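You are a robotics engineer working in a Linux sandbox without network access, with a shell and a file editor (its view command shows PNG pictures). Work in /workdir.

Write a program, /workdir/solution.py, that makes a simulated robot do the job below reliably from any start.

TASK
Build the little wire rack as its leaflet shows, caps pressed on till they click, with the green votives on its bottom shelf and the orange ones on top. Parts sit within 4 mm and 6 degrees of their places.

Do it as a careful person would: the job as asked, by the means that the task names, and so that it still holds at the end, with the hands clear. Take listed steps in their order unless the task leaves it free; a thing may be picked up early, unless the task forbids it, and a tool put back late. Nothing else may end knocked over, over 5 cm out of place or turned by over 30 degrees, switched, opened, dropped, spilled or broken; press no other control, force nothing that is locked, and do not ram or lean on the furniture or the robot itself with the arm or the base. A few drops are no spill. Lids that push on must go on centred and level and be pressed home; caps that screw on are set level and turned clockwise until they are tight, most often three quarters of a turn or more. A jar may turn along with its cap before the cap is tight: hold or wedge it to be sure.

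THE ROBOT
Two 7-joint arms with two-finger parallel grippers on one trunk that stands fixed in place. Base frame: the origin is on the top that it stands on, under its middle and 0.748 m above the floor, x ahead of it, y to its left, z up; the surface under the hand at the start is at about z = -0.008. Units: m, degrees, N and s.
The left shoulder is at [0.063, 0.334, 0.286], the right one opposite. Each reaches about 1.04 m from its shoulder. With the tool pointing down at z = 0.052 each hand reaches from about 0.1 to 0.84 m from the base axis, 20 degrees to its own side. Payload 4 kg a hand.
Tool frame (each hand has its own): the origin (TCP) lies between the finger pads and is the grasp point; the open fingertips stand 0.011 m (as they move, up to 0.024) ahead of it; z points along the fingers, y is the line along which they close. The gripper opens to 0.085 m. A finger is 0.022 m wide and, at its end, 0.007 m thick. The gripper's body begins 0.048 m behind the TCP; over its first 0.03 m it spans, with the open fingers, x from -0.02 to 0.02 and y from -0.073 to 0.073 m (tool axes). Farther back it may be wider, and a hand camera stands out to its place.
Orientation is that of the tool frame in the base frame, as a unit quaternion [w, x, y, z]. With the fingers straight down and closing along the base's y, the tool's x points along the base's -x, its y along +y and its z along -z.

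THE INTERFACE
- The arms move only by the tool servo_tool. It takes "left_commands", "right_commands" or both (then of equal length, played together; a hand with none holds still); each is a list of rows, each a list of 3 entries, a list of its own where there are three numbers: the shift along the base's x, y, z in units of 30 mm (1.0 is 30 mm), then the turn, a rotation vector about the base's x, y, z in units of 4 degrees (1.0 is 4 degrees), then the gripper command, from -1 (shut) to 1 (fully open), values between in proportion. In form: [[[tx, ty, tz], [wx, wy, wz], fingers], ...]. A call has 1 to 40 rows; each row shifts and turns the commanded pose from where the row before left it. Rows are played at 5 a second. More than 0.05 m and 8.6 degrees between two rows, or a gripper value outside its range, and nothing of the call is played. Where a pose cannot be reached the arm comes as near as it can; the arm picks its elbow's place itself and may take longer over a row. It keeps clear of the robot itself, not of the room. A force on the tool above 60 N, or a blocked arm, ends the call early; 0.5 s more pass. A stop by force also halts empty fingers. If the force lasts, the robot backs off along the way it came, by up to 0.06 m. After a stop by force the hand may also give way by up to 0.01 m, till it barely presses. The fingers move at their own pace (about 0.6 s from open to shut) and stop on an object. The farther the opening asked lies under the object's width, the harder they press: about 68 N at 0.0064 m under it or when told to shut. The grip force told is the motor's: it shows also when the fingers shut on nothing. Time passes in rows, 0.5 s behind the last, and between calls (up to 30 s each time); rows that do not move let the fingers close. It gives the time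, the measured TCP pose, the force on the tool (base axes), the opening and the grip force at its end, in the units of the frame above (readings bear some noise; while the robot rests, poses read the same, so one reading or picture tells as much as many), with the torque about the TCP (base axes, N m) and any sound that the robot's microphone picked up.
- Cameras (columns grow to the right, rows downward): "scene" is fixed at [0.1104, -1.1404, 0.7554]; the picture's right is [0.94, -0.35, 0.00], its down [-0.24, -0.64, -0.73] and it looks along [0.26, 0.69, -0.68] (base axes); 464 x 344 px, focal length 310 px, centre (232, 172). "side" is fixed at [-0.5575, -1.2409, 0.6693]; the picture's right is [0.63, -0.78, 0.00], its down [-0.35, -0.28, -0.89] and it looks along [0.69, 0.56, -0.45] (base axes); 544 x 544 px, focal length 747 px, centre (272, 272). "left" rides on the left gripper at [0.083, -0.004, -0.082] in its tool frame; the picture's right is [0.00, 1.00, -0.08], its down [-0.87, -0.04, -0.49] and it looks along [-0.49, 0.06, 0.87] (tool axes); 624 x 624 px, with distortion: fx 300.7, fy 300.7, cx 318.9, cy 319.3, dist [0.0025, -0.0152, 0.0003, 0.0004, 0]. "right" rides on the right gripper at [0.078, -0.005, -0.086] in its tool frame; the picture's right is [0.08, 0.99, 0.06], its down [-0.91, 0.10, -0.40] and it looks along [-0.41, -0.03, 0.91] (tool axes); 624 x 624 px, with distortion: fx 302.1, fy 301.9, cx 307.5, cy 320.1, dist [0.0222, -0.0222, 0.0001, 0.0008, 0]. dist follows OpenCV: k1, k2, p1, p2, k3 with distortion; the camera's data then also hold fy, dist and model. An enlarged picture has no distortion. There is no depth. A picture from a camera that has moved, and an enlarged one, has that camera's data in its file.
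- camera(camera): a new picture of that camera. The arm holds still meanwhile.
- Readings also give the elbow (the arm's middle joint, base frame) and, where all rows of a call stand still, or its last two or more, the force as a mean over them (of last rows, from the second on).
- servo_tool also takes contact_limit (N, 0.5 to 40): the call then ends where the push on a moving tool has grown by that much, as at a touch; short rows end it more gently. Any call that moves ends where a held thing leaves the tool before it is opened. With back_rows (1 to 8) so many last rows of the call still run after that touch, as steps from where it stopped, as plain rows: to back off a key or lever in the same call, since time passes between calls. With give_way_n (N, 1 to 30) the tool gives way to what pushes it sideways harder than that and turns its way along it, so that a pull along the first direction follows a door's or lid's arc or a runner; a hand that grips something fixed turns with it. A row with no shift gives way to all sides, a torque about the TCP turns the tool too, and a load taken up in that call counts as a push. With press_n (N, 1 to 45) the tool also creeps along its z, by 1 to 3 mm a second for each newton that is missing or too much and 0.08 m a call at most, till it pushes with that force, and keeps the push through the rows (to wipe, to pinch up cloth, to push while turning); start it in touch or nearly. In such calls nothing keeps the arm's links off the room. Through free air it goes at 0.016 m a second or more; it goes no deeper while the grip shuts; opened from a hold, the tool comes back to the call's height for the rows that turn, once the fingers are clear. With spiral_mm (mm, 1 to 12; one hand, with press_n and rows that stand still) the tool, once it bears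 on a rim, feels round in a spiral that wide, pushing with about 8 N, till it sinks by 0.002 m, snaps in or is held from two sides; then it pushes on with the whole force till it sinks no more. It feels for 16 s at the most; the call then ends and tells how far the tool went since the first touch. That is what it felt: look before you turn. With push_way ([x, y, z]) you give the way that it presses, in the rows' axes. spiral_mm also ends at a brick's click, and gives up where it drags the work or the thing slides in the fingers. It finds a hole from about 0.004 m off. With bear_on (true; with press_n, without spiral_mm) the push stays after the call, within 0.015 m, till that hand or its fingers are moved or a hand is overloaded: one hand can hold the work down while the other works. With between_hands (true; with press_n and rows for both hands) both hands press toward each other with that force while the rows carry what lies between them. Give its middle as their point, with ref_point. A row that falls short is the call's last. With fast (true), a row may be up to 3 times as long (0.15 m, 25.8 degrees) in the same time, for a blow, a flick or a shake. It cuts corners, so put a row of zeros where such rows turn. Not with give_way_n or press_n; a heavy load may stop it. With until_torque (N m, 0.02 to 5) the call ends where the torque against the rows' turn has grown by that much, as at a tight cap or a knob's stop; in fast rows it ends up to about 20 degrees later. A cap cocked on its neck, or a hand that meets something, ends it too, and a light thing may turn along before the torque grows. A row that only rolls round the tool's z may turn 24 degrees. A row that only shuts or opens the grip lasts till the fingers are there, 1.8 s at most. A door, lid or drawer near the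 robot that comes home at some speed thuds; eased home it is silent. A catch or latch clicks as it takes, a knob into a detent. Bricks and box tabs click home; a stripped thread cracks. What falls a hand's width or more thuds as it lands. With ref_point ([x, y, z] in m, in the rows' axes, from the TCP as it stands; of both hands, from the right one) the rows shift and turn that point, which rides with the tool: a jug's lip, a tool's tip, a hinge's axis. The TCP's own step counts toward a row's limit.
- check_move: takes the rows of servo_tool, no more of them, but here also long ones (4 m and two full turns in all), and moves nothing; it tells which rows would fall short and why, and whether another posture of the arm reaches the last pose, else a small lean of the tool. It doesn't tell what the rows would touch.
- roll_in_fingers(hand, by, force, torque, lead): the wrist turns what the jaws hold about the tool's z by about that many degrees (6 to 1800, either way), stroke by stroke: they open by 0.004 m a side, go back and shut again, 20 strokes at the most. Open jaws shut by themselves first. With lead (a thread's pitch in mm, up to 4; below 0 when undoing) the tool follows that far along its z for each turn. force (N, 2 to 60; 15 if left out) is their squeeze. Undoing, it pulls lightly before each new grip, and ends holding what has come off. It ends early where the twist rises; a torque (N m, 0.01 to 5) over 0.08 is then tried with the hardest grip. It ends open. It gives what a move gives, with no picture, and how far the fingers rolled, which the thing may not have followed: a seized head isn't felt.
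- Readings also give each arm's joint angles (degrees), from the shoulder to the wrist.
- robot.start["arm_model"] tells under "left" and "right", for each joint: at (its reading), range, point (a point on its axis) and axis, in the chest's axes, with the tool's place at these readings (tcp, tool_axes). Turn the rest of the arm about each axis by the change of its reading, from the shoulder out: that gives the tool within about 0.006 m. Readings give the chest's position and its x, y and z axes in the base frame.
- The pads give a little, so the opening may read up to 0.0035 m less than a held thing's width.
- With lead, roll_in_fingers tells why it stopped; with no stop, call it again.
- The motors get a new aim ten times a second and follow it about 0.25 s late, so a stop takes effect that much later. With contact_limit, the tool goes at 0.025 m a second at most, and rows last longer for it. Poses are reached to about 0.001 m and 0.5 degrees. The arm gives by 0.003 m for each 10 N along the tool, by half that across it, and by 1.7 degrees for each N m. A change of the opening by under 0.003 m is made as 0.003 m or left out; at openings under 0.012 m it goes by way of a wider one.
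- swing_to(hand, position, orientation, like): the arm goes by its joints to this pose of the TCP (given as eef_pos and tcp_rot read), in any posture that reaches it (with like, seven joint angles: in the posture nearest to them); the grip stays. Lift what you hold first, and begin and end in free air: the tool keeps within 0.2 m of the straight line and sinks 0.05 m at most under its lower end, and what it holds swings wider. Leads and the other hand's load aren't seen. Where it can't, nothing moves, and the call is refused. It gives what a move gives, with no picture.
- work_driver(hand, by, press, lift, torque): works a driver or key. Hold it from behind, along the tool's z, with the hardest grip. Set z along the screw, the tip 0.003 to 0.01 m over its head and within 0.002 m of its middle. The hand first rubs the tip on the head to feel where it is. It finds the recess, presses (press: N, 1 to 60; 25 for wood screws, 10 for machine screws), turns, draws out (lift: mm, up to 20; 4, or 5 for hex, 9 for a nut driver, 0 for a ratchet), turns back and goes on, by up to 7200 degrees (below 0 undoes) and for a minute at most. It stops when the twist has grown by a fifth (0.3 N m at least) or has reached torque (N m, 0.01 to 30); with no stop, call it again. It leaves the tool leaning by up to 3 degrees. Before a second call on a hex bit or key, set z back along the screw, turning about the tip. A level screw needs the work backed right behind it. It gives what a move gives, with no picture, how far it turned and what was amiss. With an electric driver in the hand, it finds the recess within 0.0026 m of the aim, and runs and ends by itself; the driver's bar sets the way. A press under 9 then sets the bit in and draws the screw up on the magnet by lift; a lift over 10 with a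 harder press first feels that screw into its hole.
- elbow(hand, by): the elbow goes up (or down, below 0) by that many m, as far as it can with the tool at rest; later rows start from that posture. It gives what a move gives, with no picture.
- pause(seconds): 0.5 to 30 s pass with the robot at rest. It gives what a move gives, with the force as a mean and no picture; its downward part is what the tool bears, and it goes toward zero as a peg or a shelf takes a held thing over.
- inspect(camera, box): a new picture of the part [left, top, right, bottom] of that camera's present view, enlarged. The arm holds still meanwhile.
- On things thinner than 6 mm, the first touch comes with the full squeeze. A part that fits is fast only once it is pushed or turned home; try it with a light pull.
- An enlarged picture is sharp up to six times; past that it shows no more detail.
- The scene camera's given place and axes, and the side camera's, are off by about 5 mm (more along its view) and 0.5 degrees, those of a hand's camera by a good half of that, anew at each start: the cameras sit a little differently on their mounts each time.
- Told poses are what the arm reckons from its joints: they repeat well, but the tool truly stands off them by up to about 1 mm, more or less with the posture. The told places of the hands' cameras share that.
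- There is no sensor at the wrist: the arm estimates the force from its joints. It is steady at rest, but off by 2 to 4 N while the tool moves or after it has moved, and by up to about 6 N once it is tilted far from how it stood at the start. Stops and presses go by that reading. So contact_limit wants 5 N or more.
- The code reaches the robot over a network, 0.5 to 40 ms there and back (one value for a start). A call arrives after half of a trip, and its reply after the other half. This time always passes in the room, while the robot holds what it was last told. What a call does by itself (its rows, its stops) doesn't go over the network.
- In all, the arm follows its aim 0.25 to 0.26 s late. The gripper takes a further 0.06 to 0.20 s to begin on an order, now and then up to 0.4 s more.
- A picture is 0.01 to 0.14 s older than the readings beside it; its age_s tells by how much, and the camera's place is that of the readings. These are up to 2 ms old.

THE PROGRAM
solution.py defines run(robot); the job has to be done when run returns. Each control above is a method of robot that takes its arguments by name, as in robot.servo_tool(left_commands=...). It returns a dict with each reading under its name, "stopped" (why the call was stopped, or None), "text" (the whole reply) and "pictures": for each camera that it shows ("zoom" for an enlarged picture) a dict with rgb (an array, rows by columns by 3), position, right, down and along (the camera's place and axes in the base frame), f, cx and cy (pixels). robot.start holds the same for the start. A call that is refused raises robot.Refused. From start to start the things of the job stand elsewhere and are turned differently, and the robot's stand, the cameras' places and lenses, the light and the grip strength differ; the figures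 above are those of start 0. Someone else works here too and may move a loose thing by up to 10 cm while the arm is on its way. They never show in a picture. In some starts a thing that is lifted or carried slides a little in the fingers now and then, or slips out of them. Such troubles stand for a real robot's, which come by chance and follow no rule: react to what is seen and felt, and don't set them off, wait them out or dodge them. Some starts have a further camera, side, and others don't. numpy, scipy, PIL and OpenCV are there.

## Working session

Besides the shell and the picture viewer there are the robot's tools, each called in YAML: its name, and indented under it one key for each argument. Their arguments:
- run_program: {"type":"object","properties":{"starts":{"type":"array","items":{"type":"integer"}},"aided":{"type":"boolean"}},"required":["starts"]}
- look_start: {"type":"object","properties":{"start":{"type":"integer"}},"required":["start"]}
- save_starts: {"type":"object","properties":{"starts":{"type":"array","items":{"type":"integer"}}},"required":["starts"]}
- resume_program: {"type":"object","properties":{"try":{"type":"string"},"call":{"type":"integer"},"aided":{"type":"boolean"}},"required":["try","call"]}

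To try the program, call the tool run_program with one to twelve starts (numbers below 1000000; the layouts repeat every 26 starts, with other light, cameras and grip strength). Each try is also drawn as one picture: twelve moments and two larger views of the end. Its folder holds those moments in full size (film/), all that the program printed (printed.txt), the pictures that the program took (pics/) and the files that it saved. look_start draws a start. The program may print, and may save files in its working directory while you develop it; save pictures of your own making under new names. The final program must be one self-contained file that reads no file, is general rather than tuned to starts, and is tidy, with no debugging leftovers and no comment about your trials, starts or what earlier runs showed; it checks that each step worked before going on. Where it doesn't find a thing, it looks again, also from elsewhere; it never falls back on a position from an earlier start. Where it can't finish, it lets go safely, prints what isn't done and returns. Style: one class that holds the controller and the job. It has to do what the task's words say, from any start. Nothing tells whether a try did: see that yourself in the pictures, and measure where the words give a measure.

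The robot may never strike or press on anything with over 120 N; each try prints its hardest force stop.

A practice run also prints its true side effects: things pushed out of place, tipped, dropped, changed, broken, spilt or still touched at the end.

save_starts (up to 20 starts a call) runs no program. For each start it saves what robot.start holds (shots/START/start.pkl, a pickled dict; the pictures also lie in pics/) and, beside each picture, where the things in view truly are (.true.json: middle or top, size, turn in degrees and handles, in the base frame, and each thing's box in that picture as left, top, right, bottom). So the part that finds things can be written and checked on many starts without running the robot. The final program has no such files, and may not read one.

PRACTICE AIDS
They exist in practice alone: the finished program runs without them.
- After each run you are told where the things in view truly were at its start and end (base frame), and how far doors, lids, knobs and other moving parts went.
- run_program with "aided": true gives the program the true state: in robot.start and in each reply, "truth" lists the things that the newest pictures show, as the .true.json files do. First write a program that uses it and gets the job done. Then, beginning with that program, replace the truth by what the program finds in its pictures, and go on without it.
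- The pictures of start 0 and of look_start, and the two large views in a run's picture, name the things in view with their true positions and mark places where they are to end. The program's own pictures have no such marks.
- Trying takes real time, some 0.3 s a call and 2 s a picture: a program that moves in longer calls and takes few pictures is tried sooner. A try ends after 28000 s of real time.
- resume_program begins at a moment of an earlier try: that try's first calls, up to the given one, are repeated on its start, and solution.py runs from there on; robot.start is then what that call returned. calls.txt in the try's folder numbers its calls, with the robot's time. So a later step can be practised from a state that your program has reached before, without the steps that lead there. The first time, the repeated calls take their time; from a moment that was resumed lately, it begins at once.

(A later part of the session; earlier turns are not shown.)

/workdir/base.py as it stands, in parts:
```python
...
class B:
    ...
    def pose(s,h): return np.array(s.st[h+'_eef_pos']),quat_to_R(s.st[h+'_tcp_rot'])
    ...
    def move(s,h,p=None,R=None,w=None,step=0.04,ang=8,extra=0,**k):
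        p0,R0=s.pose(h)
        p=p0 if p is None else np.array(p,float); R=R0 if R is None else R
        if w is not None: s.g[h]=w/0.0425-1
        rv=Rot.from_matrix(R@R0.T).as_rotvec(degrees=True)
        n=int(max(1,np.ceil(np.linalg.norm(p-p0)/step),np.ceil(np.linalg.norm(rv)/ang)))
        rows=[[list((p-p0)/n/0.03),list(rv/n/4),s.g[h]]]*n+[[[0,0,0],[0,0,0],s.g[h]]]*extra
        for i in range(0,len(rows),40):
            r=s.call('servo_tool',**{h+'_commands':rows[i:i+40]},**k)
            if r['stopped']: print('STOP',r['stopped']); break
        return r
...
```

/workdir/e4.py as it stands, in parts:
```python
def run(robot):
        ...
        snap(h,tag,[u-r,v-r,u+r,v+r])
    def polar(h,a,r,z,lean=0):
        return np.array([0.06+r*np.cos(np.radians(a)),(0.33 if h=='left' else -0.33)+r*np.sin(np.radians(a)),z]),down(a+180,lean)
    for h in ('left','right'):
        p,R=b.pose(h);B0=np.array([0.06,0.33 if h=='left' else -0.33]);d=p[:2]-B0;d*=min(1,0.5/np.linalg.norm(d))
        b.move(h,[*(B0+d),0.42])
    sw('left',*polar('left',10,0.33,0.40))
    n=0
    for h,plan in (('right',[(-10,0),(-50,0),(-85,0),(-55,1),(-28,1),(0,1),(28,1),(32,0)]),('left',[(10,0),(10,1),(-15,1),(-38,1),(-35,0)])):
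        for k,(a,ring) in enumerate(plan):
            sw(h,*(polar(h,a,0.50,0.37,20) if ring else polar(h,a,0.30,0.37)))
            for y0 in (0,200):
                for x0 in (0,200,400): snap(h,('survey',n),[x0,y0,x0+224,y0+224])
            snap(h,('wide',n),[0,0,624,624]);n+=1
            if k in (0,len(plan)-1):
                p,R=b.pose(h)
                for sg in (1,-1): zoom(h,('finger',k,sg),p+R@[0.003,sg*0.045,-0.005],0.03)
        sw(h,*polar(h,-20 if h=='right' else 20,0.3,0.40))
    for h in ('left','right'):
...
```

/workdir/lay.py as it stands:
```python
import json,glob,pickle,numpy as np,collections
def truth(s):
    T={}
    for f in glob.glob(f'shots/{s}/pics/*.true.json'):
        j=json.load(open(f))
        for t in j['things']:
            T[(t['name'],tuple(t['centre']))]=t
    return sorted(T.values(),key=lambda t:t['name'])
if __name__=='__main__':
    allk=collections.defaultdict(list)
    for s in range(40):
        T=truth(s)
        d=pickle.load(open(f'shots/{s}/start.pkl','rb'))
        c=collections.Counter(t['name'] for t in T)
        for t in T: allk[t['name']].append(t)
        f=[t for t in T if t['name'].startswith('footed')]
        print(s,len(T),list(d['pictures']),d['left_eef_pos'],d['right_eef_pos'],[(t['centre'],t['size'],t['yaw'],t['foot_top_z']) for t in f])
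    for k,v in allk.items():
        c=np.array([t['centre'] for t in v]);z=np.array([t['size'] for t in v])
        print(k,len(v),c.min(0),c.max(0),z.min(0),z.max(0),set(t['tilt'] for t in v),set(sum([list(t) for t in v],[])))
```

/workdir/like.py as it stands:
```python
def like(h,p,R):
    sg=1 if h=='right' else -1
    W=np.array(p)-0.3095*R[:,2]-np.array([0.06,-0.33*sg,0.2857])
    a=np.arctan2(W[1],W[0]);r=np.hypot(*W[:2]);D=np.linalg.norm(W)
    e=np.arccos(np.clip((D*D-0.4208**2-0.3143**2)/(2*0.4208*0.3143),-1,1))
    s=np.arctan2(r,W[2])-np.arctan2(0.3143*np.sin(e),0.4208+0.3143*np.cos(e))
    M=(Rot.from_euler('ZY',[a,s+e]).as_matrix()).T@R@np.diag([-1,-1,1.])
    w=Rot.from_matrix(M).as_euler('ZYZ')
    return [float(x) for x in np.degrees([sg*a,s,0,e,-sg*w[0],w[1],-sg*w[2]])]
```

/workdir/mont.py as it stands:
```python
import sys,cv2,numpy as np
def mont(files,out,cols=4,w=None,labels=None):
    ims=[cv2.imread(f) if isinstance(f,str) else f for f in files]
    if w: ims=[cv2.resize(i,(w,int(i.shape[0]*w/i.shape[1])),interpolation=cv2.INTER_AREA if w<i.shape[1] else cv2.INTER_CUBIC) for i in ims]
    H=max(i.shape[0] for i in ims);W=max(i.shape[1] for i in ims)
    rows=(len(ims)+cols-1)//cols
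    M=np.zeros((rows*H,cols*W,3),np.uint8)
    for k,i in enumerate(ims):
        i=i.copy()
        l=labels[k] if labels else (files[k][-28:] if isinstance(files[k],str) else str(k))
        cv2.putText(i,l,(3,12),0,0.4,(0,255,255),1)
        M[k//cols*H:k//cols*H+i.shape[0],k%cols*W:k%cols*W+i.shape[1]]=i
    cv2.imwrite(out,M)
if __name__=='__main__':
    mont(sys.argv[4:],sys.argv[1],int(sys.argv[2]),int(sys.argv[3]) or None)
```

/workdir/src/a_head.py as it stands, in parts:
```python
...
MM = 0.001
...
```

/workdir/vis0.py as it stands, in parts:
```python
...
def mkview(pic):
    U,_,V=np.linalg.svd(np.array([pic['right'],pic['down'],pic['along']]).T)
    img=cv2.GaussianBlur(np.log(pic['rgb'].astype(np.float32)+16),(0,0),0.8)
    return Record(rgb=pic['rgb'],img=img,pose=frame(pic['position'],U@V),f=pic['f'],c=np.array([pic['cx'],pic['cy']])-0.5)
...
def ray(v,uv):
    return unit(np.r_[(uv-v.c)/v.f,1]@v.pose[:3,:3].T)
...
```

```bash
cd /workdir; for d in runs/00[6-9]*; do grep -v ^swing $d/log.txt | cut -c1-330; done; du -sh runs/*
```

```text
/workdir/runs/006_start0 True 2 Mon Jan  4 21:26:26 2027
before [0.2749, -0.1401, 0.042] [-0.9, -0.7, -1.5]
touch left [ 0.275 -0.14   0.007] [0.2754, -0.1398, 0.0305] [-1.4, -1.7, 0.6] stopped in row 15 (left hand): the force on the tool changed by as much as was asked; the commanded pose now lies on the row's line, as far along as the tool got
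press [0.2761, -0.1414, 0.0303] [-2.5, -0.4, 11.1] None
press [0.2765, -0.1426, 0.0302] [-2.8, 1.0, 20.8] None
before [0.1209, -0.6792, 0.0424] [0.1, 0.1, 1.6]
touch right [ 0.121 -0.68   0.007] [0.1208, -0.6799, 0.0308] [1.3, 0.7, 2.8] stopped in row 14 (right hand): the force on the tool changed by as much as was asked; the commanded pose now lies on the row's line, as far along as the tool got
press [0.121, -0.6804, 0.0307] [0.0, 0.6, 9.7] None
press [0.1211, -0.6808, 0.0308] [1.4, 2.2, 19.2] None
real 207.97564363479614 Mon Jan  4 21:29:54 2027
/workdir/runs/006_start10 True 2 Mon Jan  4 21:26:30 2027
before [0.2181, 0.0143, 0.0411] [0.3, 0.6, -0.5]
touch left [0.218 0.014 0.006] [0.2181, 0.014, 0.0297] [-0.1, 1.0, 1.1] stopped in row 15 (left hand): the force on the tool changed by as much as was asked; the commanded pose now lies on the row's line, as far along as the tool got
press [0.2181, 0.0139, 0.0295] [-1.0, 2.2, 9.0] None
press [0.2181, 0.0139, 0.0295] [-1.9, 4.0, 19.0] None
before [0.2177, 0.013, 0.0408] [0.9, -0.4, 0.2]
touch right [0.218 0.014 0.006] [0.2183, 0.0152, 0.0294] [0.7, -0.3, 0.5] stopped in row 15 (right hand): the force on the tool changed by as much as was asked; the commanded pose now lies on the row's line, as far along as the tool got
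press [0.2185, 0.0157, 0.0294] [0.2, -1.0, 9.9] None
press [0.2187, 0.0169, 0.0291] [-0.5, -1.8, 18.2] None
real 203.09149861335754 Mon Jan  4 21:29:53 2027
/workdir/runs/006_start6 True 2 Mon Jan  4 21:26:30 2027
before [0.3435, -0.3667, 0.042] [-0.2, 0.8, 3.6]
touch right [ 0.344 -0.367  0.007] [0.3442, -0.3666, 0.0306] [0.1, -0.9, 1.3] stopped in row 16 (right hand): the force on the tool changed by as much as was asked; the commanded pose now lies on the row's line, as far along as the tool got
press [0.3444, -0.3666, 0.0305] [-0.7, -1.0, 10.7] None
press [0.3444, -0.3666, 0.0305] [-2.2, -1.0, 18.9] None
real 153.67363905906677 Mon Jan  4 21:29:04 2027
/workdir/runs/006_start9 True 2 Mon Jan  4 21:26:29 2027
real 104.98666667938232 Mon Jan  4 21:28:14 2027
11M	runs/003_start0
20M	runs/004_start0
108M	runs/005_start0
63M	runs/006_start0
63M	runs/006_start10
66M	runs/006_start6
52M	runs/006_start9
```

```bash
cd /workdir; cat > ds.py <<'E'
import pickle,glob,cv2,numpy as np
def load(s,pred=lambda d:True):
    run=sorted(g for g in glob.glob(f'/workdir/runs/00[6-9]_start{s}'))[-1]
    D=pickle.load(open(run+'/data.pkl','rb'));F=sorted(glob.glob(run+'/pics/*_zoom.png'))
    P=[d for d in D if 'pic' in d]
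    assert len(P)==len(F),(len(P),len(F))
    for d,f in zip(P,F):
        if pred(d): d['pic']['rgb']=cv2.imread(f)[...,::-1].copy()
    return [d for d in D if pred(d)]
E
python3 -c "
from ds import *;from mont import mont
D=load(10,lambda d:d['tag'][0]=='wide' or d['tag'][0]=='finger')
mont([d['pic']['rgb'][...,::-1] for d in D if d['tag'][0]=='wide']+[d['pic']['rgb'][...,::-1] for d in D if d['tag'][0]=='finger'][:2],'v/a.png',5,380)
"; ls runs/006_start10/pics | wc -l; grep swing runs/006_start10/log.txt | cut -c1-150 | head -12
```

```text
270
swing left [0.385 0.387 0.4  ] 10.5 [0.3848, 0.3878, 0.4001] [-10.   2.   0.  87.  -0.  91.  -0.] [-4.5, 2.0, 6.2, 87.4, -0.3, 90.6, 0.9] None
swing right [ 0.355 -0.382  0.37 ] 19.3 [0.3551, -0.3822, 0.3704] [-10.  -2.   0.  97.   0.  85.   0.] [-14.0, -1.6, -3.6, 96.4, -0.1, 85.3, 0.5] None
swing right [ 0.253 -0.56   0.37 ] 23.1 [0.2526, -0.5603, 0.3701] [-50.  -2.   0.  97.   0.  85.  -0.] [-49.4, -1.7, 1.0, 96.6, -0.1, 85.2, 0.7] None
swing right [ 0.086 -0.629  0.37 ] 26.5 [0.0857, -0.629, 0.3698] [-85.  -2.   0.  97.   0.  85.   0.] [-81.5, -1.8, 3.8, 96.7, 0.0, 85.1, 0.4] None
swing right [ 0.347 -0.74   0.37 ] 29.9 [0.3474, -0.7397, 0.3697] [-55.  11.   0.  86.  -0.  63.  -0.] [-55.1, 11.2, 0.0, 85.8, 0.1, 62.9, 0.2] None
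swing right [ 0.501 -0.565  0.37 ] 33.0 [0.5018, -0.564, 0.3696] [-28.  11.   0.  86.  -0.  63.   0.] [-27.8, 11.4, 0.0, 85.5, 0.4, 63.3, -0.3] None
swing right [ 0.56 -0.33  0.37] 36.2 [0.5597, -0.3299, 0.3699] [ 0. 11.  0. 86.  0. 63. -0.] [-0.6, 11.3, -0.5, 85.7, 0.0, 63.1, 0.2] None
swing right [ 0.501 -0.095  0.37 ] 39.4 [0.5015, -0.095, 0.3699] [28. 11.  0. 86. -0. 63.  0.] [26.2, 11.3, -2.1, 85.7, 0.6, 63.0, -0.4] None
swing right [ 0.314 -0.171  0.37 ] 42.5 [0.314, -0.1707, 0.3694] [32. -2.  0. 97. -0. 85. -0.] [27.0, -1.9, -4.8, 96.9, 0.0, 84.7, 0.0] None
swing right [ 0.342 -0.433  0.4  ] 46.8 [0.3418, -0.4328, 0.4005] [-20.  -2.   0.  91.  -0.  91.  -0.] [-14.1, -2.2, 6.1, 91.5, 0.0, 90.6, -0.1] None
swing left [0.355 0.382 0.37 ] 49.1 [0.3552, 0.3827, 0.3696] [-10.  -2.   0.  97.   0.  85.  -0.] [-4.4, -2.0, 5.8, 97.0, 0.1, 85.0, 0.4] None
swing left [0.552 0.417 0.37 ] 52.2 [0.5532, 0.4171, 0.3702] [-10.  11.   0.  86.   0.  63.  -0.] [-9.9, 11.6, 0.5, 85.0, -0.3, 63.8, 0.4] None
```

View /workdir/v/a.png

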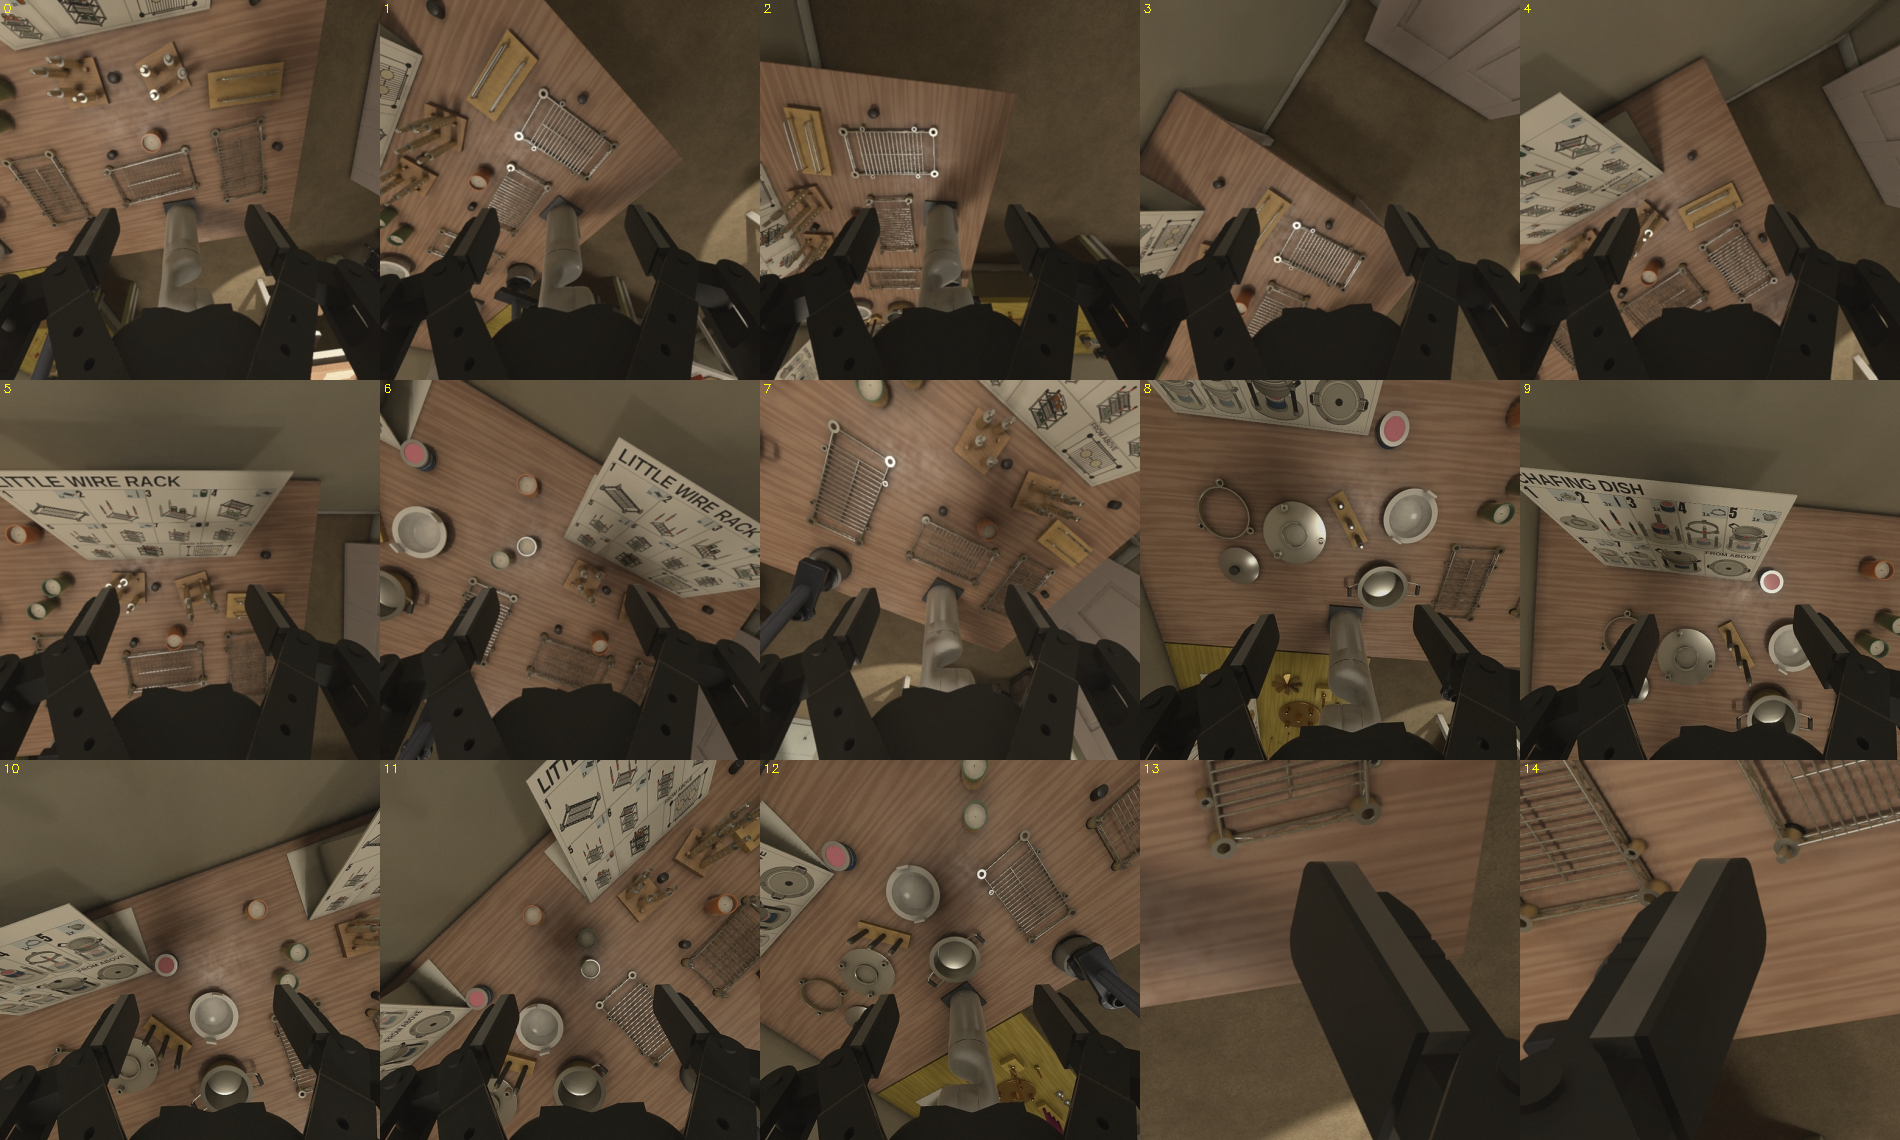

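```bash
cd /workdir; cat > m5.py <<'E'
from vis0 import *;from ds import load
V=[mkview(d['pic']) for d in load(10,lambda d:d['tag'][0]=='wide')]
def tri(*o):
    A=0;b=0
    for k,u,w in o:
        v=V[k];r=ray(v,np.array([u-380*(k%5),w-380*(k//5)])*624/380);N=np.eye(3)-np.outer(r,r);A=A+N;b=b+N@v.pose[:3,3]
    return np.linalg.solve(A,b)/MM
print(tri((4,1559,94),(5,294,472)),tri((6,619,438),(11,527,780)),tri((4,1663,172),(5,237,555),(0,208,18)),tri((6,566,539),(11,593,901),(10,310,919)))
print('pole',tri((7,825,567),(12,1078,951)),tri((7,812,575),(12,1092,960)))
print('other leaflet',tri((9,1795,496),(10,69,905)),tri((9,1753,581),(10,153,973)))
E
python3 m5.py; python3 mont.py v/a.png 4 470 shots/{3,9,10,13,18,22,24,25}/pics/000_side.png
```

```text
[ 680.2  -475.43  243.46] [683.22 -87.17 231.45] [ 539.51 -479.53   -5.1 ] [537.62 -95.73 -15.27]
pole [28.88 -1.9  39.72] [38.2   0.39 95.71]
other leaflet [680.93 339.06 235.69] [540.88 335.09  10.36]
```

View /workdir/v/a.png

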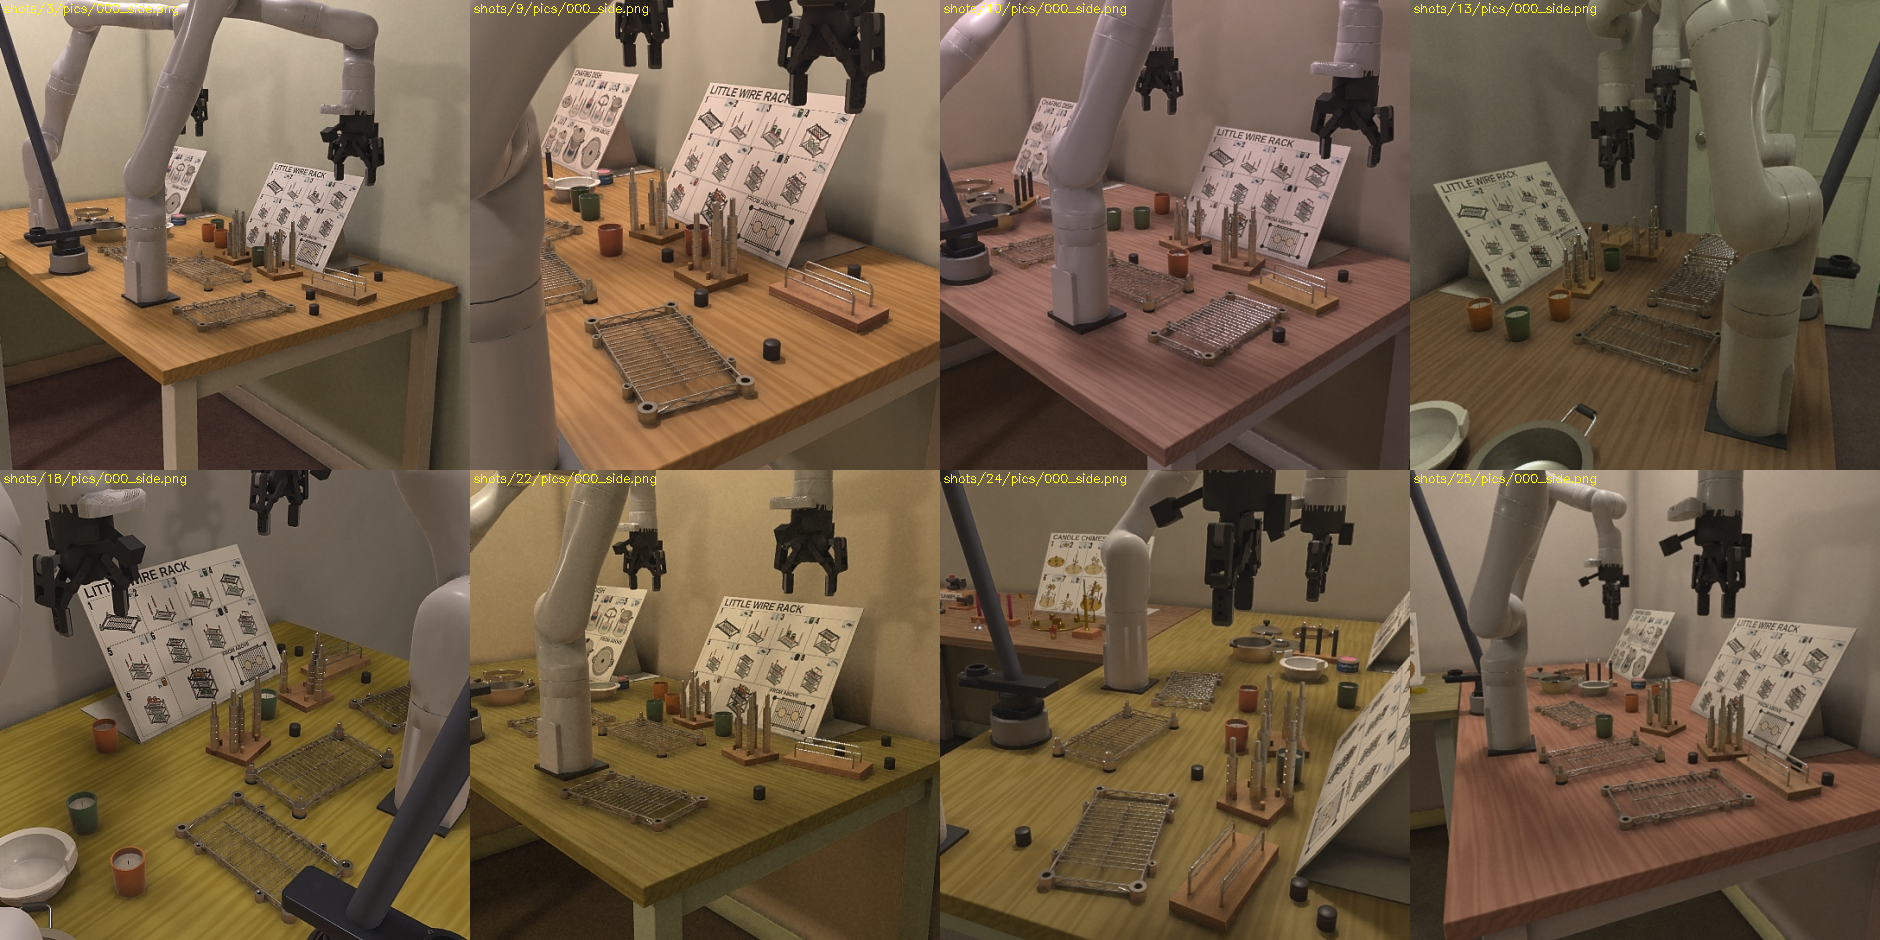

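```bash
cd /workdir; python3 - <<'E'
s=open('e4.py').read()
s=s.replace("[(-10,0),(-50,0),(-85,0),(-55,1),(-28,1),(0,1),(28,1),(32,0)]","[(-10,0),(-55,0),(-50,1),(-24,1),(2,1),(28,1),(32,0)]").replace("[(10,0),(10,1),(-15,1),(-38,1),(-35,0)]","[(-2,0),(-8,1),(-35,1),(-40,0)]")
s=s.replace("polar(h,a,0.50,0.37,20) if ring else polar(h,a,0.30,0.37)","polar(h,a,0.51,0.34,5) if ring else polar(h,a,0.31,0.34)")
import re
s='\n'.join(l for l in s.split('\n') if 'press' not in l)
open('e4.py','w').write(s)
E
cat base.py like.py e4.py | sed "s/print('STOP',r\['stopped'\]); //" > solution.py
```

```text
(no output)
```

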